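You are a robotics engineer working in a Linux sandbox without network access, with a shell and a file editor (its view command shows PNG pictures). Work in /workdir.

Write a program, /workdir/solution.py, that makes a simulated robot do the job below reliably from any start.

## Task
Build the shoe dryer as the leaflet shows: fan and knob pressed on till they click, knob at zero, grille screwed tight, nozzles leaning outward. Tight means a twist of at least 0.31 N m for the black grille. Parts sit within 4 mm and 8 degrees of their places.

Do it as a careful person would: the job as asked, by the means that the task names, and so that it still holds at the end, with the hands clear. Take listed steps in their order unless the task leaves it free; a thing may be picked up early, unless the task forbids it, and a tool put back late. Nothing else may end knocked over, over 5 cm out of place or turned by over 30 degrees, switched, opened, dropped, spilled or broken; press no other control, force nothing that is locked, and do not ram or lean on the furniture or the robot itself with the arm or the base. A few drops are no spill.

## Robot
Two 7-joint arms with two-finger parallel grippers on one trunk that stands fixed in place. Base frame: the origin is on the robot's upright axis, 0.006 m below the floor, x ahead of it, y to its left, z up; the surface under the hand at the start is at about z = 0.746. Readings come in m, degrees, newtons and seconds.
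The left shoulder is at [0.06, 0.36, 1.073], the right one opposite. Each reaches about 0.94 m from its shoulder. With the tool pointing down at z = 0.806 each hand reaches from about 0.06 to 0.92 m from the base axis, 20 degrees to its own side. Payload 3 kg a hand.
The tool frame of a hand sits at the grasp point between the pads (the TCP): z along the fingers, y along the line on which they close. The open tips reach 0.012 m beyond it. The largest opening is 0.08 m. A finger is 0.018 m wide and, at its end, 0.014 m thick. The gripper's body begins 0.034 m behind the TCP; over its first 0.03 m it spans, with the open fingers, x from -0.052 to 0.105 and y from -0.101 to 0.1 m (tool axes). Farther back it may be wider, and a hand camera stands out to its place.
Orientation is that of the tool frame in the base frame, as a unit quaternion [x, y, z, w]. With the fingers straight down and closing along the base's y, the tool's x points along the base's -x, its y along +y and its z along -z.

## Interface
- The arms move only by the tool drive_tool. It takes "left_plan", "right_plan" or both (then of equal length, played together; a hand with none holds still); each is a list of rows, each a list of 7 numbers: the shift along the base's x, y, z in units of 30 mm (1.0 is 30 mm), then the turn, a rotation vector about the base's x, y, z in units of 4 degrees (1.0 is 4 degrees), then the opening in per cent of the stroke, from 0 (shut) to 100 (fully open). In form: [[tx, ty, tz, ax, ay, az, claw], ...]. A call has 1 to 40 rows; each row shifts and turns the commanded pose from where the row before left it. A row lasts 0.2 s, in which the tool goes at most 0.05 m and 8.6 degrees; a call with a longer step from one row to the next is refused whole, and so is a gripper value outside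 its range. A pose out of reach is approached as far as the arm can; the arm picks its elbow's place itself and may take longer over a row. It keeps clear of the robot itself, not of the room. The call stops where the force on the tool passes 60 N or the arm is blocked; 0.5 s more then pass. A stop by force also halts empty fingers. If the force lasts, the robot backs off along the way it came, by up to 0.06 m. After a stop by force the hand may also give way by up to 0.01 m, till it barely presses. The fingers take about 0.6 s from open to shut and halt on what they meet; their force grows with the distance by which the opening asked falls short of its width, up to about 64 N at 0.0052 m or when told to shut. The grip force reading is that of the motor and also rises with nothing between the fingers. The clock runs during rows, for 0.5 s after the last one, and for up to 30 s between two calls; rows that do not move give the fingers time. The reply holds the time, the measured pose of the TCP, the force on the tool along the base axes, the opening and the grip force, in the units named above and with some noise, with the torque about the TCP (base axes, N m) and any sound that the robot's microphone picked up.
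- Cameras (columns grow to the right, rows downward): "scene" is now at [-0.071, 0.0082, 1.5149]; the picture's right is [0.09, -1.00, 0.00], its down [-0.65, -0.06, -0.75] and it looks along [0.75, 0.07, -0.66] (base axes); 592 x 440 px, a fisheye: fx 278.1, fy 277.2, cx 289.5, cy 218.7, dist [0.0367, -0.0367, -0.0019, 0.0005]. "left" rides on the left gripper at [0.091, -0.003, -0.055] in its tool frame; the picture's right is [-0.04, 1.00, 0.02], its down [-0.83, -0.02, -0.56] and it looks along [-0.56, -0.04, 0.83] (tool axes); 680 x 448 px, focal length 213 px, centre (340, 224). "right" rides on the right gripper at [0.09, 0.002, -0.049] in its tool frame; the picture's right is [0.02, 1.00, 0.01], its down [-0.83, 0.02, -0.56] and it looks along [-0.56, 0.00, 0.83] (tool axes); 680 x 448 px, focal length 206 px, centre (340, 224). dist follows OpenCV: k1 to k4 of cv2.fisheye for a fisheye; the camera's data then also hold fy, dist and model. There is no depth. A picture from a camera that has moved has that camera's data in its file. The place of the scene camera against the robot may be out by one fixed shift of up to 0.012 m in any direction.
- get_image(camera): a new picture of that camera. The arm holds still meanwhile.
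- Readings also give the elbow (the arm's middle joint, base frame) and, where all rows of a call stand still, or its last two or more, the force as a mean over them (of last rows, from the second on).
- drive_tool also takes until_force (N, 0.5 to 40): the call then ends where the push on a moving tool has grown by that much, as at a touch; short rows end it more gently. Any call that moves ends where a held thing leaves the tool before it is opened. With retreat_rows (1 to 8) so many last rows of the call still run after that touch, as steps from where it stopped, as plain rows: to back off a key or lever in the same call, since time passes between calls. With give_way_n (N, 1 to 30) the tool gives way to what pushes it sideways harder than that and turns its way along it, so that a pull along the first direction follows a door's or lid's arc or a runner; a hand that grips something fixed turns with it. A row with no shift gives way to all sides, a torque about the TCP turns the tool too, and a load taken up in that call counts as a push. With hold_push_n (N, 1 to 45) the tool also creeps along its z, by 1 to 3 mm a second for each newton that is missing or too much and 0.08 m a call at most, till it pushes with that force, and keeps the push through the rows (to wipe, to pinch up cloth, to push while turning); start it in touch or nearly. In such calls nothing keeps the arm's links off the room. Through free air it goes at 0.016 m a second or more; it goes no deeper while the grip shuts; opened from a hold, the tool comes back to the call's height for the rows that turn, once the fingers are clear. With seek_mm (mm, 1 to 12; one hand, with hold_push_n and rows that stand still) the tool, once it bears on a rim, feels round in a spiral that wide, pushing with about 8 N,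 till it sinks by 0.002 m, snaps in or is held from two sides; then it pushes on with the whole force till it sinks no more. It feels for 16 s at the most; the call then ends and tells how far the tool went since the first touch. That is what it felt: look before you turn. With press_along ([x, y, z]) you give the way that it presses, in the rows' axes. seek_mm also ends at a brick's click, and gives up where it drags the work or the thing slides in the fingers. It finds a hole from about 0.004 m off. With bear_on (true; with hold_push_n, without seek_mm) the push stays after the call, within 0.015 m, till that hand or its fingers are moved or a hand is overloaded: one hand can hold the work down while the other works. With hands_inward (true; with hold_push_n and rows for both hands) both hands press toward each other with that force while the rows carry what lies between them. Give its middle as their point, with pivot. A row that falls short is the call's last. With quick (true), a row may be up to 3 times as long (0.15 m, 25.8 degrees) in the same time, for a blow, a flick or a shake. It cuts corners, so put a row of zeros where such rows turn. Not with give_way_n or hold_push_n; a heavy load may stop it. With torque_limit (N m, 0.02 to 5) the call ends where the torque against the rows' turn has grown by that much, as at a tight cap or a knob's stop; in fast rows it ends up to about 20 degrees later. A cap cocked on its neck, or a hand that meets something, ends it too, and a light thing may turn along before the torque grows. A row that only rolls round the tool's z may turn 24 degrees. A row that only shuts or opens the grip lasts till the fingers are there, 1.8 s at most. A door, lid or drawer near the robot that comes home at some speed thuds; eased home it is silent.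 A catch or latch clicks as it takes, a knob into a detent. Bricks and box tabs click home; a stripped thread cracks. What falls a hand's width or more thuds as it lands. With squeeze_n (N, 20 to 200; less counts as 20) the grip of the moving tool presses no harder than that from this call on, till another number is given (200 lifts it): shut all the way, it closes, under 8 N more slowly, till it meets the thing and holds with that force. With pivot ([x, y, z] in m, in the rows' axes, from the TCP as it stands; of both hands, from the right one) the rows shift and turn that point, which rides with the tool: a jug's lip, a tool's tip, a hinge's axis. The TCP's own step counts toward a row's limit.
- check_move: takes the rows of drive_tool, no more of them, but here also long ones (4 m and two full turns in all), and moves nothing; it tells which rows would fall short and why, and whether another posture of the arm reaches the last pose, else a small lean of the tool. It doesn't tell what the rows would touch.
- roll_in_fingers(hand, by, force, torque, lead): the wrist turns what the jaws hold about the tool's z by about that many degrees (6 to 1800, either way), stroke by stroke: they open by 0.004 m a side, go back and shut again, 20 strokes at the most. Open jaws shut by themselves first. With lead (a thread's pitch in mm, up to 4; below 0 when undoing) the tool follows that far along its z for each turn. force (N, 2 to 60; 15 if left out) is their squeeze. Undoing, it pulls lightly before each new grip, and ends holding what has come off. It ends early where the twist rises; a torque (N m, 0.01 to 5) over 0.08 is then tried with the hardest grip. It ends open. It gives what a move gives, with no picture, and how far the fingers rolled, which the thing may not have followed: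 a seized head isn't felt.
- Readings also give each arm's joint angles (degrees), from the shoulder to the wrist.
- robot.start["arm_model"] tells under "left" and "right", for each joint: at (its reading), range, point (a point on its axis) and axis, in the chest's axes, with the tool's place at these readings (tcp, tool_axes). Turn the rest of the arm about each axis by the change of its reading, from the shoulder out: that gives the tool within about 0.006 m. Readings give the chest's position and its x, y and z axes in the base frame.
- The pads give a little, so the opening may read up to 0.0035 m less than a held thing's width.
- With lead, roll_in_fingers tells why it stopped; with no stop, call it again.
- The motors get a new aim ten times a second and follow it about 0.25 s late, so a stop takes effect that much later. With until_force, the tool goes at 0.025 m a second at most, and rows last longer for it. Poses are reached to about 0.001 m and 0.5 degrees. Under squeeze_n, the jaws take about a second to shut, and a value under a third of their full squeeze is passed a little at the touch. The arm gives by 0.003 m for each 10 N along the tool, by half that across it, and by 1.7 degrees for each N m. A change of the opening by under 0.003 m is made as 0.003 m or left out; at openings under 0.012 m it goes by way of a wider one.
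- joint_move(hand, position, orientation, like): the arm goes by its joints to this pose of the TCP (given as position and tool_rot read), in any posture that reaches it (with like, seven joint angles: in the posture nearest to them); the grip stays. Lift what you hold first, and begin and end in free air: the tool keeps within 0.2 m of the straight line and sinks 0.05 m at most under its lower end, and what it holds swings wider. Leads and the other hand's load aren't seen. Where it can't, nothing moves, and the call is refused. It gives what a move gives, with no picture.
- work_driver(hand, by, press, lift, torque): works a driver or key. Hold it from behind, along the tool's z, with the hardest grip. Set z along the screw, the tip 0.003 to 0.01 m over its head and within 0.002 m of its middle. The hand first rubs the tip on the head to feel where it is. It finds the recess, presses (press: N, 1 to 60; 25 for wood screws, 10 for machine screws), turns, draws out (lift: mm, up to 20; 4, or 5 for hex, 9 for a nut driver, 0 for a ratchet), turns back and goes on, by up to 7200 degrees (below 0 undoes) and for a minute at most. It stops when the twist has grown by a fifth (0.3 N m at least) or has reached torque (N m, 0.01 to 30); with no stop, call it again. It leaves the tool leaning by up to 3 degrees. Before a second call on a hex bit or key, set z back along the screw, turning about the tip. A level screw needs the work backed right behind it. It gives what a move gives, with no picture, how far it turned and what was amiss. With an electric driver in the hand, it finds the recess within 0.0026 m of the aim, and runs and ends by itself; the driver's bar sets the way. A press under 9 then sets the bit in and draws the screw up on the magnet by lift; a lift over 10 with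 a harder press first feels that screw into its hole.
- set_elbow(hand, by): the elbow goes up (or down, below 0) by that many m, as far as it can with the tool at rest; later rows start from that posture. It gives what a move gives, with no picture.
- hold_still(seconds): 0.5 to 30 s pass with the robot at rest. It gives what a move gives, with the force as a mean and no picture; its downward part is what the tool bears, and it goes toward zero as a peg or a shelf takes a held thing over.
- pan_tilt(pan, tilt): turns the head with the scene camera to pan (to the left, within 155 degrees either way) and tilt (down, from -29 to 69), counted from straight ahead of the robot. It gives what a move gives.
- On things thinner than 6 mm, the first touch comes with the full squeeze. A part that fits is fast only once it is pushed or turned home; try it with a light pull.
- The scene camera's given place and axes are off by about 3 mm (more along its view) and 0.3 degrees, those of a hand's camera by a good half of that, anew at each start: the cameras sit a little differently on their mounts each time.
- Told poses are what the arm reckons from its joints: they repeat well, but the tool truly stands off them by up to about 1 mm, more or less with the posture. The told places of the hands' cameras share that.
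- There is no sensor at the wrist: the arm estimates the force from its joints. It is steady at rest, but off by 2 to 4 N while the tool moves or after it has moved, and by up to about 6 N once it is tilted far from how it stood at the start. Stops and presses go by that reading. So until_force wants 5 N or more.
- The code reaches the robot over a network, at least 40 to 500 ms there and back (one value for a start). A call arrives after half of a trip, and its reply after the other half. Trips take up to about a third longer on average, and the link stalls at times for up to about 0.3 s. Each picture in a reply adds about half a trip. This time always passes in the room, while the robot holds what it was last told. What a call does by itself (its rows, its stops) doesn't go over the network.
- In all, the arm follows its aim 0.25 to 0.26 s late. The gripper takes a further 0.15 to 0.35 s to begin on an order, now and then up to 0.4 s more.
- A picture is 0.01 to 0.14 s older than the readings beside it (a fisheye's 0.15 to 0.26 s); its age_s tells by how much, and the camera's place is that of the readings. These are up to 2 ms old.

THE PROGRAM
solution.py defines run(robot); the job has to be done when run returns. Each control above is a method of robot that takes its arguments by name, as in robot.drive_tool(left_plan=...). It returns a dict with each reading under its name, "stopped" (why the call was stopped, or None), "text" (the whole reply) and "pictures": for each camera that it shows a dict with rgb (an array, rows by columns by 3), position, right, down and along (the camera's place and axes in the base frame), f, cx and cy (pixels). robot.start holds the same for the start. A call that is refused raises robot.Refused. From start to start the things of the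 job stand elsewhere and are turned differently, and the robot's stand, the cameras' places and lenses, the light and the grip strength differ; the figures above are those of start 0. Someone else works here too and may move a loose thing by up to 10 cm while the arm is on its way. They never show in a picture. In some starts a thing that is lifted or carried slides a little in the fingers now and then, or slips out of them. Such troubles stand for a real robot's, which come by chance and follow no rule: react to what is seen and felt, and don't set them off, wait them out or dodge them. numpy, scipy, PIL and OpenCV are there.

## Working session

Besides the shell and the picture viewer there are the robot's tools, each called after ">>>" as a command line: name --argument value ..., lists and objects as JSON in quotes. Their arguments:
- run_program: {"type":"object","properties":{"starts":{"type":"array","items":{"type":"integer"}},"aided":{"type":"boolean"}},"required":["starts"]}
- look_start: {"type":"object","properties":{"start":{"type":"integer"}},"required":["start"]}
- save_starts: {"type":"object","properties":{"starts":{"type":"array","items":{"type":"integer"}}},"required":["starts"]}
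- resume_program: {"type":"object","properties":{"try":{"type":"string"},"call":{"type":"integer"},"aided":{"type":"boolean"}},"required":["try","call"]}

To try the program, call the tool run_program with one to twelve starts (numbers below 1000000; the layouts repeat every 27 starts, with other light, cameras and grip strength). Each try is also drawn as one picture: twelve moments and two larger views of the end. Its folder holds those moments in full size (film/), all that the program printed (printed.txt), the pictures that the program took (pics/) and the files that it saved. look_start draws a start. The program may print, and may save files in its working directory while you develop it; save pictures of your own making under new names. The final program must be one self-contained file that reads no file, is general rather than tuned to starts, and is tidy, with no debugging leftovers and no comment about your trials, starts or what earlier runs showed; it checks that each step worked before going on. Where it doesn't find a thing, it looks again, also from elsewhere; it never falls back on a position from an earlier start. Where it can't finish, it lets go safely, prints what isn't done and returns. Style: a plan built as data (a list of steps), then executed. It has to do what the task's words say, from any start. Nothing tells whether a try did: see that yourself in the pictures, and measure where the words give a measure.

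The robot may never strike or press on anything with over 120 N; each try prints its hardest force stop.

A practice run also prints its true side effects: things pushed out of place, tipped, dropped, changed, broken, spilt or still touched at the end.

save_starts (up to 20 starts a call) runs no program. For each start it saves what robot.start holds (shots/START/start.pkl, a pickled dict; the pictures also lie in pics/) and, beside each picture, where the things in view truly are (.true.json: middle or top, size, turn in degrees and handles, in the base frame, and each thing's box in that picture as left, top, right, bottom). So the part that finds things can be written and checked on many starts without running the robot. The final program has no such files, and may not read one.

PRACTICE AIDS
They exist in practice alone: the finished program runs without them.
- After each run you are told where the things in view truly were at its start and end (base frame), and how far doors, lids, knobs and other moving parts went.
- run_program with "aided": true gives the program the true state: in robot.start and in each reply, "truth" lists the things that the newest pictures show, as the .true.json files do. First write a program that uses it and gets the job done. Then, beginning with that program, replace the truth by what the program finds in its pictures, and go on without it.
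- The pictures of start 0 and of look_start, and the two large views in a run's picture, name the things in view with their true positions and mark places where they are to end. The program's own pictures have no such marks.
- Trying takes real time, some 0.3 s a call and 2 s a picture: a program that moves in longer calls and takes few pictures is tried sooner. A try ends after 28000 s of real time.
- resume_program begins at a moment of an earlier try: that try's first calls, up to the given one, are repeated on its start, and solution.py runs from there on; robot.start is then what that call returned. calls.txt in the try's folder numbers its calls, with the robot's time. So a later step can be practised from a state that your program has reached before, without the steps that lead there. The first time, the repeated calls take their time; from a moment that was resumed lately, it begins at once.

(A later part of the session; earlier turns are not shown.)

```bash
cd /workdir; sed -n 1,420p src/p4.py
```

```text
# ----------------------------------------------------------------------------------------------------- the robot

class Rig:
    """The robot's controls in terms of poses."""

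    def __init__(self, robot):
        self.robot, self.reading = robot, robot.start
        self.mounts = {hand: np.eye(4) for hand in HANDS}
        self.asked = {hand: self.opening(hand) for hand in HANDS}
        self.aim = {hand: self.pose(hand) for hand in HANDS}  # the commanded pose, which the measured one wavers about
        self.idle = {hand: np.zeros(3) for hand in HANDS}     # what the force reads without a touch
        self.clicked = False

    def call(self, control, **arguments):
        try:
            reply = getattr(self.robot, control)(**arguments)
        except self.robot.Refused as refusal:
            raise Setback(f"{control} was refused: {refusal}") from refusal
        self.reading = {**self.reading, **reply}
        heard = reply["text"].partition("heard:")[2].partition("\n")[0]
        self.clicked |= "snap" in heard or "click" in heard
        return reply

    def pose(self, hand):
        return tool_pose(self.reading, hand)

    def opening(self, hand):
        return self.reading[hand + "_gripper_width"] * 1000

    def force(self, hand):
        return np.array(self.reading[hand + "_contact_force"])

    def look(self, hand):
        return View(hand, self.call("get_image", camera=hand)["pictures"][hand], self.reading, self.mounts)

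    def play(self, hand, changes, **options):
        """Drives the tool by rows of shifts and turns. Returns why it was stopped or fell short, if it did."""
        claw = float(min(100, self.asked[hand] / 0.8))
        rows = [[*map(float, change / np.repeat((30, 4), 3)), claw] for change in changes]
        for first in range(0, len(rows), 40):
            reply = self.call("drive_tool", **{hand + "_plan": rows[first:first + 40]}, **options)
            lag = way(self.pose(hand), reduce(nudged, changes[first:first + 40], self.aim[hand]))
            self.aim[hand] = nudged(self.pose(hand), 0.75 * lag * (not reply["stopped"] and norm(lag) < 2))
            if reply["stopped"] or ("out of reach" in reply["text"] and norm(lag) > 5):
                return reply["stopped"] or "out of reach"
        return None

    def drive(self, hand, *poses, pace=40, **options):
        """Drives the tool through the poses at so many mm a row."""
        poses = np.array([self.aim[hand], *poses])
        legs = way(poses[:-1], poses[1:])
        times = np.cumsum([0, *np.maximum(norm(legs[:, :3], axis=1) / pace, norm(legs[:, 3:], axis=1) / 8) + 1e-6])
        at = np.interp(np.linspace(0, times[-1], int(times[-1]) + 2), times, np.arange(len(poses)))
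        leg = np.minimum(at.astype(int), len(legs) - 1)
        stops = nudged(poses[leg], legs[leg] * (at - leg)[:, None])
        return self.play(hand, way(stops[:-1], stops[1:]), **options)

    def reach(self, hand, pose, pace=20, within=1.1):
        """Goes straight to a pose through free air, and makes up for what the arm falls short of it."""
        for _ in range(3):
            miss = way(self.pose(hand), pose)
            if norm(miss * np.repeat((1, 1.5), 3)) < within:
                return
            stopped = self.drive(hand, pose, pace=pace)
            if stopped and norm(way(self.pose(hand), pose)) > 4 + within:
                raise Setback(f"the {hand} arm stopped: {stopped}")

    def lower(self, hand, pose, force=6):
        """Goes down to a pose till the tool touches something. Returns how far above the pose it stands."""
        self.idle[hand] = self.force(hand)
        self.drive(hand, pose, pace=5, until_force=force)
        return self.pose(hand)[2, 3] - pose[2, 3]

    def weigh(self, hand):
        """The mean force on the tool at rest."""
        self.call("hold_still", seconds=1)
        return self.force(hand)

    def push(self, hand, force, rows=3, **options):
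        force = float(force + self.idle[hand][2])
        return self.play(hand, np.zeros((rows, 6)), hold_push_n=force, press_along=[0, 0, -1], **options)

    def twist(self, hand, by):
        """Turns clockwise under a push. Returns whether the torque ended the turn."""
        rows = np.tile((0, 0, 0, 0, 0, -1.6), (int(by / 1.6) + 1, 1))
        return "torque" in (self.play(hand, rows, hold_push_n=20, torque_limit=0.55) or "")

    def bear(self, hand, force):
        """Goes from a touch to a push of so many newtons straight down, or back to a touch."""
        for _ in range(6):
            excess = self.force(hand) - self.idle[hand] - (0, 0, force)
            if norm(excess) < 3 or (not force and excess[2] < 2):
                return
            self.play(hand, [np.append(np.clip(excess * (0.08, 0.08, 0.26), -5, 12), (0, 0, 0))])

    def grip(self, hand, opening):
        self.asked[hand] = opening
        self.play(hand, np.zeros((1, 6)))

    def raise_elbow(self, hand):
        """Swings the elbow back up if it has strayed to a side."""
        top = links(hand, posture(hand, self.pose(hand))[0])[0][:3, 3]
        stray = top - np.multiply(self.reading[hand + "_elbow"], 1000)
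        if norm(stray) > 70 and stray[2] > 10:
            self.call("set_elbow", hand=hand, by=float(stray[2] / 1000))

    def straighten(self, hand, pose):
        """Goes by the joints to a pose close by, with the elbow right on top."""
        self.call("joint_move", hand=hand, position=(pose[:3, 3] / 1000).tolist(),
                  orientation=Rotation.from_matrix(pose[:3, :3]).as_quat().tolist(),
                  like=np.insert(posture(hand, pose)[0], 2, 0).tolist())
        self.aim[hand] = self.pose(hand)

    def travel(self, hand, goal, terrain, load=()):
        """Goes up, over the terrain and down to the goal. load: points of what the hand holds, in the tool frame."""
        points = np.concatenate([finger_points(self.opening(hand)), finger_points(self.asked[hand]), BODY_POINTS, *load])
        path = terrain.path(hand, self.pose(hand), goal, points)
        if terrain.headroom(moved(self.pose(hand), points), 24) < 10:
            self.drive(hand, path[0], pace=25)
        for stretch in np.array_split(path, len(path) // 14 + 1):
            stopped = self.drive(hand, *stretch)
            self.raise_elbow(hand)
            if stopped and norm(way(self.pose(hand), stretch[-1])) > 15:
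                raise Setback(f"the {hand} arm stopped: {stopped}")
        self.reach(hand, within_reach(hand, goal), pace=30, within=2)


# -------------------------------------------------------------------------------------------- what is on the table

BOARD = 8    # the thickness of the boards that most parts stand on
SURE = 0.33  # the likeness from which a thing counts as seen
WORKSPACE = (380, 650)  # how far from the base a part may lie: ahead or back, and to a side
# Where a hand looks at first: from the base ahead and to its own side, the tool's turn and tilt, and its distance.
SURVEY = ((0, 30, 70, 15, 230), (-20, 0, -20, -25, 230), (0, 60, -125, 0, 220),
          (20, 330, -85, 12, 290), (20, 330, 0, 15, 290), (40, 330, 60, 0, 280))


class Scene:
    """Finds the base, the leaflet and the parts, and keeps track of them."""

    def __init__(self, rig):
        self.rig, self.base, self.leaflet = rig, None, None
        self.table = 741.0
        self.home = np.eye(4)  # under the base as it was found, with x along that of its axes which leads ahead
        self.shapes, self.loose, self.seated = {}, [], {}
        self.bumps = []  # where the fingers have met something that was not seen

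    def things(self, *without):
        return [t for t in (self.base, self.leaflet, *self.loose, *self.seated.values()) if t and t not in without]

    def terrain(self, *without, plus=(), level=None):
        return Terrain([*self.things(*without), *plus], level or self.table, self.bumps, self.home)

    def seat(self, step, about=0):
        return self.base.pose @ shift(*np.multiply(step.seat, self.base.shape.scale)) @ turn(z=about)

    def free_places(self, parts, aside):
        """Poses in which such parts rest on the bare table in front of the base, about so far to either side."""
        shape, rests = parts[0].shape, []
        for pose in [*turn(*np.transpose(shape.kind.rests[:3] + (OVERTURNED,) * shape.kind.reversible)),
                     *(shift(*-part.pose[:3, 3]) @ part.pose for part in map(levelled, parts))]:
            rests += [pose] * all(angle(pose[2], rest[2]) > 15 for rest in rests)
        turned = (turn(z=np.arange(0, 360, 30))[:, None] @ rests).reshape(-1, 4, 4) @ shift(*-shape.middle)
        turned = shift(z=self.table - moved(turned, shape.corners)[..., 2].min(1)) @ turned
        spots = lattice(range(-300, -200, 30), range(-180, 181, 30), 0)
        cost = abs(abs(spots[:, 1]) - aside) + 3 * np.maximum(abs(spots[:, 1]) + spots[:, 0] + 120, 0)
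        spots = moved(self.home, spots) * (1, 1, 0)
        taken = np.concatenate([moved(t.pose, t.shape.skin[:500]) for t in self.things()] + self.bumps) * (1, 1, 0)
        cost += 600 * ramp(cKDTree(taken).query(spots)[0], 140, 30) ** 2 + 0.2 * abs(spots[:, 1])
        return (shift(*spots[np.argsort(cost)[:2]].T)[:, None] @ turned).reshape(-1, 4, 4)

    def missing(self):
        wanted = [step.kind for step in PLAN if step.name not in self.seated]
        return [kind for kind in KINDS for _ in range(wanted.count(kind) - sum(t.shape.name == kind for t in self.loose))]

    def fly(self, hand, pose):
        """Takes an empty hand to a pose, high enough for things that have not been found."""
        self.rig.travel(hand, pose, self.terrain(level=self.table + 150))

    def park(self, hand):
        pose = parked(hand, self.home)
        if norm(way(self.rig.pose(hand), pose)) > 30:
            self.fly(hand, pose @ turn(z=posture(hand, self.rig.pose(hand))[0][5] - posture(hand, pose)[0][5]))
            self.rig.straighten(hand, pose)

    def look_at(self, hand, x, y, about, tilt, distance):
        """A picture of a spot on the table from as near to the given viewpoint as the hand can get."""
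        self.park(OTHER[hand])
        pose = shift(x, y, self.table) @ turn(z=about) @ turn(y=180 - tilt) @ shift(z=-distance)
        inward = (shoulder(hand) - pose[:3, 3]) * (1, 1, 0)
        steps = lattice(np.linspace(-0.6, 0.6, 61), range(0, 200, 20))
        poses = shift(*(steps[:, :1] * inward + steps[:, 1:] * (0, 0, 1)).T) @ pose
        (joints, strain), terrain = posture(hand, poses), self.terrain()
        points = moved(poses, np.concatenate([finger_points(80), BODY_POINTS]))
        free = (terrain.headroom(points, 24) > 30) & terrain.has_room(hand, joints) & (poses[:, 0, 3] > 340)
        self.rig.asked[hand] = 80
        self.fly(hand, poses[np.argmin(np.where(free, strain + abs(steps) @ (15, 0.02), np.inf))])
        return self.rig.look(hand)

    def search(self, shape, views, area, levels, spread=(3, 3, 3, 4, 4, 10), anyhow=False):
        """The thing of this shape, not yet known, that the views show best; None if they show none."""
        known, found = self.things(), [(0, None)]
        for tumbled in (False, False, True, True)[:1 + 3 * anyhow]:
            if max(score for score, _ in found) < 1.6 * SURE:
                guesses = sightings(shape, views, known, area, levels, tumbled)[:4]
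                found += [recognise(guess, views, known, spread) for guess in guesses]
        score, thing = max(found, key=lambda pair: pair[0])
        return thing if score > SURE * (0.7 if shape.name in ("grille", "base") else 1) else None

    def overview(self):
        """Finds the base and the leaflet roughly, from high above the near side of the table."""
        for hand in HANDS:
            self.rig.drive(hand, shift(z=max(0, 1100 - self.rig.pose(hand)[2, 3])) @ self.rig.pose(hand))
        for ahead, aside in ((480, 220), (540, 300), (430, 170), (520, 180)):
            for hand in HANDS:
                self.fly(hand, shift(ahead, aside * SIDE[hand], 1130) @ turn(y=168))
            views, self.base, self.leaflet = [self.rig.look(hand) for hand in HANDS], None, None
            base = self.search(Shape("base", 0.96), views, ((350, 1000), (-500, 600)), [self.table], (8, 8, 6, 0, 0, 8))
            if base:
                self.base = calibrate(base, views, [])
                self.table = self.base.pose[2, 3]
                self.leaflet = self.search(Shape("leaflet", 1), views, ((600, 1300), (-600, 900)), [self.table + 4],
                                           (20, 20, 3, 0.3, 0.3, 6))
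            if self.leaflet:
                return
        if not self.base:
            raise Setback("the base is not to be seen")

    def survey(self):
        """Looks over the whole table, measures the base and the cameras, and finds the parts."""
        self.loose = []
        self.overview()
        x, y, _ = self.base.middle
        self.home = max(self.base.pose @ turn(z=(0, 90, 180, 270)), key=lambda pose: pose[0, 0])
        views = [self.look_at(hand, x + ahead, y + aside * SIDE[hand], about * SIDE[hand], tilt, distance)
                 for hand in HANDS for ahead, aside, about, tilt, distance in SURVEY]
        self.base = calibrate(as_marked(self.base, views, [], lambda twin: 0), views, [])
        if any((likeness(self.base, [view], []) or 1) < 0.15 for view in views):
            raise Setback("the pictures do not agree on the base")
        self.shapes = {kind: Shape(kind, self.base.shape.scale) for kind in KINDS}
        self.table = self.base.pose[2, 3]
        self.find_missing(views, ((x - 350, x + 400), (y - 650, y + 650)))
        self.base = calibrate(self.base, views, self.loose)
        self.table = self.base.pose[2, 3]

    def find_missing(self, views, area, anyhow=False):
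        """Adds the parts that the views show; anyhow: also those that lie askew or on the base."""
        levels = [self.table, self.table + BOARD, self.table + 60 * self.base.shape.scale][:2 + anyhow]
        for kind in self.missing():
            thing = self.search(self.shapes[kind], views, area, levels, anyhow=anyhow)
            if thing and (abs(moved(inv(self.home), thing.middle)[0, :2]) < WORKSPACE).all():
                self.loose.append(thing)

    def look_around(self, spot, step=None, anyhow=False):
        """Looks at a spot from three sides and brings up to date what is known of the things around it."""
        x, y = spot[:2]
        hand = "left" if y > 0 else "right"
        first = RANDOM.uniform(-105, -65)
        views = [self.look_at(hand, x, y, (first + about) * SIDE[hand], 12, 280) for about in (0, 75, 150)]
        for thing in self.things(self.leaflet):
            least = SURE * (0.9 if thing in self.loose else 0.55)
            if norm(thing.middle[:2] - (x, y)) < 200 and not self.follow(thing, views, least=least):
                self.lose(thing, views)
        if step and step.kind in self.missing() and norm(self.seat(step)[:2, 3] - (x, y)) < 140:
            self.find_seated(step, views)
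        self.find_missing(views, ((x - 250, x + 250), (y - 250, y + 250)), anyhow)

    def lose(self, thing, views):
        """Forgets a part that is gone. The base is looked for nearby."""
        if thing is self.base:
            (x, y, _), seated = thing.middle, self.seated
            self.base, self.seated = None, {}
            found = self.search(thing.shape, views, ((x - 200, x + 200), (y - 200, y + 200)), [thing.foot], (8, 8, 1, 0, 0, 8))
            self.base, self.seated = thing, seated
            self.put(thing, (found or thing).pose)
        elif thing.shape.name not in ("fan", "filter", "grille") or "grille" not in self.seated:
            self.loose = [t for t in self.loose if t is not thing]
            self.seated = {name: t for name, t in self.seated.items() if t is not thing}

    def find_seated(self, step, views):
        """Takes the step's part as seated if the views show it in its seat."""
        guess = Thing(self.shapes[step.kind], self.seat(step, step.turns[0]))
        score, thing = recognise(guess, views, self.things(), (1, 1, 3, 1, 1, 5))
        if score > SURE and norm(thing.middle[:2] - guess.middle[:2]) < 4:
            self.seated.setdefault(step.name, thing)

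    def put(self, thing, pose):
        for seated in self.seated.values() if thing is self.base else ():
            seated.pose = pose @ inv(thing.pose) @ seated.pose
        thing.pose = pose

    def follow(self, thing, views, held=(), least=0.55 * SURE):
        """Corrects the pose of a thing by a little. False where the views don't show it there."""
        others, anchor = [*self.things(thing), *held], None
        if thing is self.base:
            spread = (3, 3, 0.3, 0.01, 0.01, 2)
        elif thing in self.loose:
            spread = (2.5, 2.5, 0.6, 0.3, 0.3, 4)
        else:
            spread, anchor = (0.4, 0.4, 2, 0.6, 0.6, 2), thing.pose @ shift(z=thing.shape.middle[2] * (1 - thing.pose[2, 2]))
        again = fit(thing, views, others, spread, anchor)
        score = likeness(again, views, others, coloured=0.5 * (thing in self.loose))
        if score is not None and score > least:
            self.put(thing, again.pose)
        return score is None or score > least


# ------------------------------------------------------------------------------------------------------- the job

class Job:
    """Carries out the steps of the plan."""

    def __init__(self, robot):
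        self.rig = Rig(robot)
        self.scene = Scene(self.rig)
        self.grips, self.done = {}, set()
        self.holder = None   # the hand that holds a part
        self.held = None     # that part, with its pose in the tool frame
        self.picked = None   # the same part as it stood before
        self.concern = None  # the spot to look at after a setback
        self.aside = []      # parts that have been put out of the way
        self.unseen = []     # the kinds of part that the last search did not find
        self.sunk = 0        # how far the thread has drawn its part down

    def run(self):
        setbacks = dict.fromkeys(PLAN, 0)
        for step in iter(self.next_step, None):
            try:
                self.prepare(step, setbacks[step])
                if step is self.next_step():
                    self.carry_out(step)
            except Setback as setback:
                print(f"{step.name}: {setback}")
                setbacks[step] += 1
                if setbacks[step] > 6:
                    return

    def next_step(self):
        self.done &= set(self.scene.seated)
        return next((step for step in PLAN if step.name not in self.done), None)

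    def withdraw(self):
        for action in (self.let_go, *(lambda hand=hand: self.scene.park(hand) for hand in HANDS)):
            try:
                action()
            except Setback as setback:
                print(f"withdrawing: {setback}")

    def prepare(self, step, setbacks):
        """Frees the hands and makes sure that the parts are known."""
        scene, concern = self.scene, self.concern
        if setbacks:
            self.withdraw()
            self.let_go()
        if not scene.shapes:
            scene.survey()
        if concern is not None:
            scene.look_around(concern, step, anyhow=setbacks > 0)
        self.concern = None
        for ahead, aside in ((0, 0), (0, -300), (0, 300), (-200, -200), (-200, 200), (150, -450), (0, 500)):
            at_hand = step.name in scene.seated or any(thing.shape.name == step.kind for thing in scene.loose)
            if at_hand and scene.missing() in ([], self.unseen):
                break
            scene.look_around(moved(scene.home, (ahead, aside, 0))[0], step, anyhow=True)
        self.unseen = scene.missing()

    def carry_out(self, step):
        for _ in range(8):
            if step.name not in self.scene.seated:
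                part, moves = self.route(step)
                for move in moves:
                    getattr(self, move.action)(step, move, part)
        if step.name not in self.scene.seated:
            raise Setback("the part was set down too often")
        getattr(self, step.finish)(step, self.scene.seated[step.name])
        self.done.add(step.name)
        self.concern, self.rig.clicked = None, False
        if not self.next_step():
            self.scene.look_around(self.scene.base.middle)

    # Choosing the moves

    def grips_of(self, shape):
        if shape.name not in self.grips:
            self.grips[shape.name] = Grips(shape)
        return self.grips[shape.name]

    def pick_costs(self, parts, *without):
        terrains = (self.scene.terrain(part, *without, level=min(part.foot, self.scene.table + BOARD)) for part in parts)
        return np.concatenate([self.grips_of(p.shape).costs([p.pose], t, from_above) for p, t in zip(parts, terrains)])

    def in_the_way(self, parts, further=True):
        """Yields the things that bar the most open grip on any of these parts, and then those that hem them in."""
        scene = self.scene
        near = [t for t in (*scene.loose, scene.base) if t not in parts and min(norm(t.middle - p.middle) for p in parts) < 350]
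        free = self.pick_costs(parts, *near)
        bars = [np.isinf(self.pick_costs(parts, *(t for t in near if t is not thing))) for thing in near]
        best = np.argmin(free + sum(bar * (8 if t in (scene.base, *self.aside) else 4) for t, bar in zip(near, bars)))
        barring = [thing for thing, bar in zip(near, bars) if bar.flat[best] and free.flat[best] < np.inf]
        yield from barring
        for thing in barring if further else ():
            yield from self.in_the_way([thing], further=False)

    def forethought(self, step):
        """Yields the things that have to be moved while the dryer is still low."""
        scene, to_come = self.scene, [s for s in PLAN if s.name not in self.scene.seated]
        parts = [Thing(scene.shapes[s.kind], scene.seat(s, s.turns[0])) for s in to_come]
        bare, built = scene.terrain(*scene.loose), scene.terrain(*scene.loose, plus=parts)
        if any(Router(self.grips_of(p.shape), "insert", [p.pose], bare).cost.min() > 3 for s, p in zip(to_come, parts) if s.onto):
            yield scene.base
        for part in scene.loose if parts[to_come.index(step)].top > scene.base.top + 50 else ():
            now, later = (self.grips_of(part.shape).costs([part.pose], terrain, from_above).min() for terrain in (bare, built))
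            if later >= max(4, now + 1) and part not in self.aside:
                yield part
                yield from self.in_the_way([part])

    def route(self, step):
        """The thing to take next for this step and the moves to make with it."""
```

```bash
cd /workdir; sed -n 421,900p src/p4.py
```

```text
        scene, shape = self.scene, self.scene.shapes[step.kind]
        parts = [thing for thing in scene.loose if thing.shape is shape]
        if not parts:
            raise Setback("the part is not to be seen")
        for found in filter(None, map(self.way_aside, self.forethought(step))):
            return found
        seats = scene.seat(step, step.turns)
        if shape.kind.reversible:
            seats = np.concatenate([seats, seats @ shape.about_middle(turn(*OVERTURNED))])
        router = Router(self.grips_of(shape), "insert", seats, scene.terrain())
        turns = Rotation.random(400, random_state=RANDOM).as_rotvec(degrees=True)
        in_air = shift(450, np.clip(scene.home[1, 3] / 2, -50, 120), scene.table + 210) @ turn(*turns.T) @ shift(*-shape.middle)
        on_table = scene.free_places(parts, 0)
        return router.route(parts, self.pick_costs(parts), on_table, in_air) or self.make_room(parts)

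    def make_room(self, parts):
        for found in filter(None, map(self.way_aside, self.in_the_way(parts))):
            return found
        self.concern, self.aside, self.scene.bumps = parts[0].middle, [], []
        raise Setback("no hand can bring the part to its seat")

    def way_aside(self, thing):
        """The thing and the moves that bring it to the free front of the table; None where there are none."""
        scene, grips, picks = self.scene, self.grips_of(thing.shape), self.pick_costs([thing])[0]
        if thing is scene.base:
            place = shift(*-45 * scene.home[:3, 0]) @ thing.pose
            blocked = Terrain(scene.loose, scene.table).headroom(moved(place, thing.shape.skin), 2) < 0
            total = np.where(blocked or place[0, 3] < scene.home[0, 3] - 110, np.inf, picks + grips.askew)
            h, g = np.unravel_index(total.argmin(), total.shape)
            moves = [Move("draw", HANDS[h], g, place)]
        else:
            router = Router(grips, "set_down", scene.free_places([thing], 150), scene.terrain())
            total = picks + router.cost
            h, g = np.unravel_index(total.argmin(), total.shape)
            moves = [Move("pick", HANDS[h], g, thing.pose), *router.chain[h, g]]
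        if total.min() == np.inf or self.aside.count(thing) > 1:
            return None
        self.aside.append(thing)
        return thing, moves

    def best_grip(self, part):
        """The hand and the grip with which to work on a part where it is."""
        grips = self.grips_of(part.shape)
        total = self.pick_costs([part])[0] + grips.askew + grips.poorness
        if total.min() == np.inf:
            raise Setback("no hand gets at the part")
        h, g = np.unravel_index(total.argmin(), total.shape)
        return HANDS[h], g

    # Keeping an eye on things

    @property
    def carried(self):
        return Thing(self.held.shape, self.rig.pose(self.holder) @ self.held.pose)

    def check_hold(self):
        self.concern = self.carried.middle
        if self.rig.opening(self.holder) < 5:
            self.holder = self.held = None
            raise Setback("the part has left the fingers")

    def follow_held(self, view, strained=False):
        """Measures how the part sits in the fingers. strained: it has borne a load and may well have slid."""
        self.check_hold()
        part, tool, others = self.carried, self.rig.pose(self.holder), self.scene.things()
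        steady, slid = (fit(part, [view], others, spread, tool)
                        for spread in ((0.3, 0.7, 0.2, 0.3, 0.1, 0.7), (3, 0.7, 4, 1, 6, 1.5)))
        scores = [likeness(thing, [view], others, coloured=0) or SURE for thing in (steady, slid)]
        spots = [view.pixel(moved(view.inward @ thing.pose, part.shape.core)) for thing in (steady, slid)]
        if max(scores) < 0.5 * SURE:
            raise Setback("the part does not sit in the fingers as it should")
        has_slid = scores[1] > scores[0] + 0.06 and np.percentile(norm(spots[1] - spots[0], axis=1), 80) > 3 * (not strained)
        part = slid if has_slid else steady
        try:
            self.check_marks(part, view, others)
        finally:
            self.held.pose = inv(tool) @ part.pose

    def check_marks(self, part, view, others):
        marked = as_marked(part, [view], others, lambda twin: 0.04 * (norm(way(part.pose, twin.pose)[3:]) < 15))
        if norm(way(part.pose, marked.pose)[3:]) > 15:
            part.pose, self.concern = marked.pose, None
            raise Setback(f"the {part.shape.name} is turned another way than it seemed")

    def watch(self, hand, *things):
        """Takes a picture and follows the held part and these things in it."""
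        view = self.rig.look(hand)
        if self.held:
            self.follow_held(view)
        for thing in things:
            self.concern = thing.middle
            if not self.scene.follow(thing, [view], [self.carried] if self.held else []):
                raise Setback(f"the {thing.shape.name} is not where it was")
            if thing in self.scene.loose:
                self.check_marks(thing, view, self.scene.things(thing))
        return view

    # Handling a part

    def approach(self, hand, part, grip, opening):
        """Brings the open fingers down to a grip on the part. Returns by how much they have stopped short."""
        rig, scene = self.rig, self.scene
        watched = [scene.base] * (part in scene.seated.values()) + [part]
        self.concern = part.middle
        scene.park(OTHER[hand])
        rig.asked[hand] = opening
        rise = max(part.top - (part.pose @ grip)[2, 3], 0)
        rig.travel(hand, raised(part.pose @ grip, rise + 35), scene.terrain())
        self.watch(hand, *watched)
        rig.reach(hand, within_reach(hand, raised(part.pose @ grip, rise + 18)))
        for _ in range(2):
            short = rig.lower(hand, part.pose @ grip)
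            if short < 2:
                break
        self.watch(hand, *watched)
        return short

    def close_on(self, hand, width):
        self.rig.grip(hand, 0)
        if not -5 < self.rig.opening(hand) - width < 3:
            self.rig.grip(hand, width + Grips.SLACK)
            raise Setback("the fingers did not close on the part")

    def take_hold(self, hand, part, g):
        rig, grips = self.rig, self.grips_of(part.shape)
        short = self.approach(hand, part, grips.poses[g], grips.openings[g])
        tips = moved(rig.pose(hand), finger_points(rig.opening(hand)))
        if short > np.clip((part.top - tips[:, 2].min()) / 2.5, 4, 8):
            self.scene.bumps.append(tips[tips[:, 2] < tips[:, 2].min() + 3])
            raise Setback("the fingers met something on the way down")
        rig.reach(hand, shift(z=short + 0.5 if short > 1.5 else 0) @ part.pose @ grips.poses[g], pace=5)
        if short < 1.5:
            rig.idle[hand] = rig.weigh(hand)
        self.close_on(hand, grips.widths[g])

    def lift_off(self, hand, part):
        """Opens the fingers and lifts them off the part."""
        rig = self.rig
        rig.bear(hand, 0)
        rig.grip(hand, rig.opening(hand) + Grips.SLACK + 1)
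        rig.drive(hand, within_reach(hand, raised(rig.pose(hand), part.top + 35 - rig.pose(hand)[2, 3])), pace=12)

    def release(self):
        """Leaves the held part where it is, and returns it."""
        self.rig.bear(self.holder, 0)
        hand, part = self.holder, self.held
        part.pose = self.carried.pose
        self.holder = self.held = None
        self.lift_off(hand, part)
        return part

    def carry(self, place):
        """Takes the held part to a pose in free air."""
        try:
            self.rig.travel(self.holder, place @ inv(self.held.pose), self.scene.terrain(),
                            [moved(self.held.pose, self.held.shape.skin[:400])])
        finally:
            self.check_hold()

    def let_go(self):
        """Puts a part that is still held down on the table, in the way that takes the least tipping."""
        if not self.held:
            return
        self.check_hold()
        hand, places = self.holder, self.scene.free_places([self.picked], 0)
        tools = places @ inv(self.held.pose)
        cost = self.scene.terrain().cost(hand, shift(z=3) @ tools, np.full(len(tools), self.rig.opening(hand) + Grips.SLACK))
        place = places[np.argmin(np.minimum(cost, 50) + 5 * tools[:, 2, 2])]
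        self.carry(shift(z=30) @ place)
        self.rig.lower(hand, shift(z=-10) @ place @ inv(self.held.pose))
        self.scene.loose.append(self.release())

    # The moves

    def pick(self, step, move, part):
        rig, hand = self.rig, move.hand
        self.take_hold(hand, part, move.grip)
        self.scene.loose.remove(part)
        self.picked = Thing(part.shape, part.pose)
        self.holder, self.held, part.pose = hand, part, inv(rig.pose(hand)) @ part.pose
        start = rig.pose(hand)
        if not self.lifts_alone(hand):
            self.work_off(hand, start)

    def lifts_alone(self, hand):
        """Lifts the held part by more than a peg's height. The weight and the wood grain tell if its board comes along."""
        rig, before = self.rig, self.watch(hand)
        rig.reach(hand, shift(z=17) @ rig.pose(hand), pace=6, within=3)
        load, stays = (rig.idle[hand] - rig.weigh(hand))[2], ground_stays(self.picked, before, self.watch(hand))
        return load < 1.7 + 5 * stays or abs(self.picked.pose[2, 2]) < 0.9 or self.picked.foot < self.scene.table + BOARD / 2

    def work_off(self, hand, start):
        """Rocks a part that sits tight on its peg slowly about its foot, so that the board's weight draws the peg out."""
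        rig, foot = self.rig, shift(*self.picked.pose[:2, 3], self.picked.foot)
        leans = turn(*np.outer(self.picked.pose[:3, 0], [5, -5] * 5 + [0]))
        for _ in range(4):
            rig.reach(hand, shift(z=13) @ start, pace=6, within=3)
            rig.drive(hand, *shift(z=13) @ foot @ leans @ inv(foot) @ start, pace=0.5)
            alone = self.lifts_alone(hand)
            self.follow_held(rig.look(hand), strained=True)
            if alone and self.carried.foot > self.picked.foot + 18:
                return
            if self.carried.foot < self.picked.foot + 23:
                break
        rig.drive(hand, start, pace=3, until_force=10)
        self.release()
        raise Setback("the part is not yet off its peg")

    def draw(self, step, move, base):
        """Slides the base over the table."""
        rig, hand = self.rig, move.hand
        self.take_hold(hand, base, move.grip)
        start = rig.pose(hand)
        rig.drive(hand, move.place @ inv(base.pose) @ start, pace=5, until_force=25)
        self.scene.put(base, shift(*(rig.pose(hand) - start)[:2, 3]) @ base.pose)
        self.lift_off(hand, base)
        self.scene.look_around(base.middle)

    def set_down(self, step, move, part):
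        rig, hand = self.rig, move.hand
        self.carry(shift(z=25) @ move.place)
        self.watch(hand)
        tool = move.place @ inv(self.held.pose)
        rig.reach(hand, shift(z=14) @ tool)
        rig.lower(hand, shift(z=-8) @ tool)
        self.scene.loose.append(self.release())
        part.pose = shift(z=part.foot - self.scene.table if part.foot > self.scene.table + 4 else 0) @ move.place
        self.watch(hand, part)

    def hand_over(self, step, move, part):
        rig, giver, taker, grips = self.rig, self.holder, move.hand, self.grips_of(part.shape)
        grip = grips.poses[move.grip]
        self.scene.park(taker)
        self.carry(shift(y=120 * SIDE[giver]) @ move.place)
        self.watch(giver)
        rig.asked[taker] = grips.openings[move.grip] + 6
        rig.travel(taker, move.place @ grip @ shift(z=-50), self.scene.terrain())
        try:
            rig.reach(giver, move.place @ inv(self.held.pose))
            for back in (-25, 0):
                self.check_hold()
                seen = fit(self.carried, [rig.look(taker)], [], (1.5, 1.5, 1.5, 1, 1, 1))
                rig.reach(taker, seen.pose @ grip @ shift(z=back), pace=8)
            self.close_on(taker, grips.widths[move.grip])
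            self.holder, part.pose = taker, inv(rig.pose(taker)) @ seen.pose
            rig.grip(giver, rig.opening(giver) + 16)
        finally:
            free = giver if self.holder == taker else taker
            rig.drive(free, rig.pose(free) @ shift(z=-55), pace=12)
            for hand in (giver, taker):
                rig.drive(hand, shift(y=80 * SIDE[hand]) @ rig.pose(hand))
            self.scene.park(free)
        self.watch(taker)

    def insert(self, step, move, part):
        """Lowers the part into its seat. On the rim of a firm seat it feels its way, on a wobbly one it tries close by."""
        rig, scene, hand = self.rig, self.scene, move.hand
        carriers = [scene.base] + ([scene.seated[step.onto]] if step.onto else [])
        local, depth = inv(carriers[-1].pose) @ move.place, step.depth * part.shape.scale
        entered = max(0.62 * depth, depth - 4)
        self.carry(shift(z=depth + 22) @ move.place)
        rig.clicked = False
        for attempt in range(30 if step.onto else 5):
            self.watch(hand, *carriers)
            tool = shift(*RANDOM.normal(0, 0.8 * ramp(attempt, 1, 6), 2)) @ carriers[-1].pose @ local @ inv(self.held.pose)
            rig.reach(hand, shift(z=depth + 5) @ tool, pace=10)
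            if attempt:
                if rig.lower(hand, shift(z=-7) @ tool) - 7 > entered and not step.onto:
                    rig.push(hand, 8, seek_mm=4)
                    rig.bear(hand, 0)
                self.check_hold()
                if (rig.pose(hand) - tool)[2, 3] < -5:
                    raise Setback("the part meets no seat")
                if (rig.pose(hand) - tool)[2, 3] < entered:
                    break
                rig.drive(hand, shift(z=depth + 5 - (rig.pose(hand) - tool)[2, 3]) @ rig.pose(hand), pace=5, until_force=8)
        else:
            raise Setback("the part does not go in")
        for force in (12, 20, 30):
            if (rig.pose(hand) - tool)[2, 3] > 2.2 and step.finish == "rest":
                rig.bear(hand, force)
        height = max(0, (rig.pose(hand) - tool)[2, 3])
        scene.seated[step.name] = self.release()
        part.pose = shift(z=height) @ carriers[-1].pose @ local
        self.gauge(step, hand, part)

    # Finishing a step

    def gauge(self, step, hand, part):
        """Sees how high a part stands in its seat."""
        scene = self.scene
        view, others = self.watch(hand, scene.base), scene.things(part)
        heights = np.arange(0, step.depth, 1.5) + scene.seat(step)[2, 3] - part.foot
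        part.pose = max(shift(z=heights) @ part.pose, key=lambda pose: (
            likeness(Thing(part.shape, pose), [view], others, coloured=0) or 0) - 0.001 * pose[2, 3])
        if not scene.follow(part, [view]):
            raise Setback("the part is not in its seat")

    def rest(self, step, part):
        """Makes sure that the part is right down in its seat."""
        for force in (15, 30, 45, None):
            if part.foot - self.scene.seat(step)[2, 3] < 2.5:
                return
            if force:
                hand, g = self.best_grip(part)
                self.take_hold(hand, part, g)
                self.rig.bear(hand, force)
                self.lift_off(hand, part)
                self.gauge(step, hand, part)
        raise Setback("the part does not go right down")

    def click(self, step, part):
        """Presses on the part with shut fingers till it clicks."""
        rig, grips = self.rig, self.grips_of(part.shape)
        if rig.clicked:
            return
        hand, g = self.best_grip(part)
        tips = moved(grips.poses[g], finger_points(0.0))
        lowest = tips[tips[:, 2] < tips[:, 2].min() + 1].mean(0)
        self.approach(hand, part, shift(*2 * part.shape.middle - lowest - (0, 0, 1)) @ grips.poses[g], 0)
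        for force in (15, 30, 42, 52):
            if not rig.clicked:
                rig.bear(hand, force)
        self.lift_off(hand, part)
        if not rig.clicked:
            raise Setback("there was no click")

    def screw(self, step, part):
        """Turns the part clockwise, as far as the wrist goes with each grip, till it is tight."""
        rig, grips = self.rig, self.grips_of(part.shape)
        straight = np.flatnonzero(grips.askew < 0.01)
        for _ in range(7):
            ways = [(LIMITS[hand][1, 5] - joints[5], hand, g) for hand in HANDS for g in straight
                    for joints, strain in [posture(hand, part.pose @ grips.poses[g])] if strain < np.inf]
            if not ways:
                raise Setback("no hand gets at the part")
            room, hand, g = max(ways, key=lambda w: w[0] + 200 * np.sign(SIDE[w[1]] * (part.middle[1] + 20)))
            self.take_hold(hand, part, g)
            rig.push(hand, 20)
            start = rig.pose(hand)
            tight = rig.twist(hand, min(room, 240)) and rig.twist(hand, 14)
            self.sunk += (start - rig.pose(hand))[2, 3]
            part.pose = rig.pose(hand) @ inv(start) @ part.pose
            self.lift_off(hand, part)
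            if tight and self.sunk > 1.2:
                return
        raise Setback("the thread does not take")


def run(robot):
    job = Job(robot)
    job.run()
    job.withdraw()
    left = [step.name for step in PLAN if step.name not in job.done]
    print("Not done: " + ", ".join(left) if left else "The shoe dryer is built.")
```

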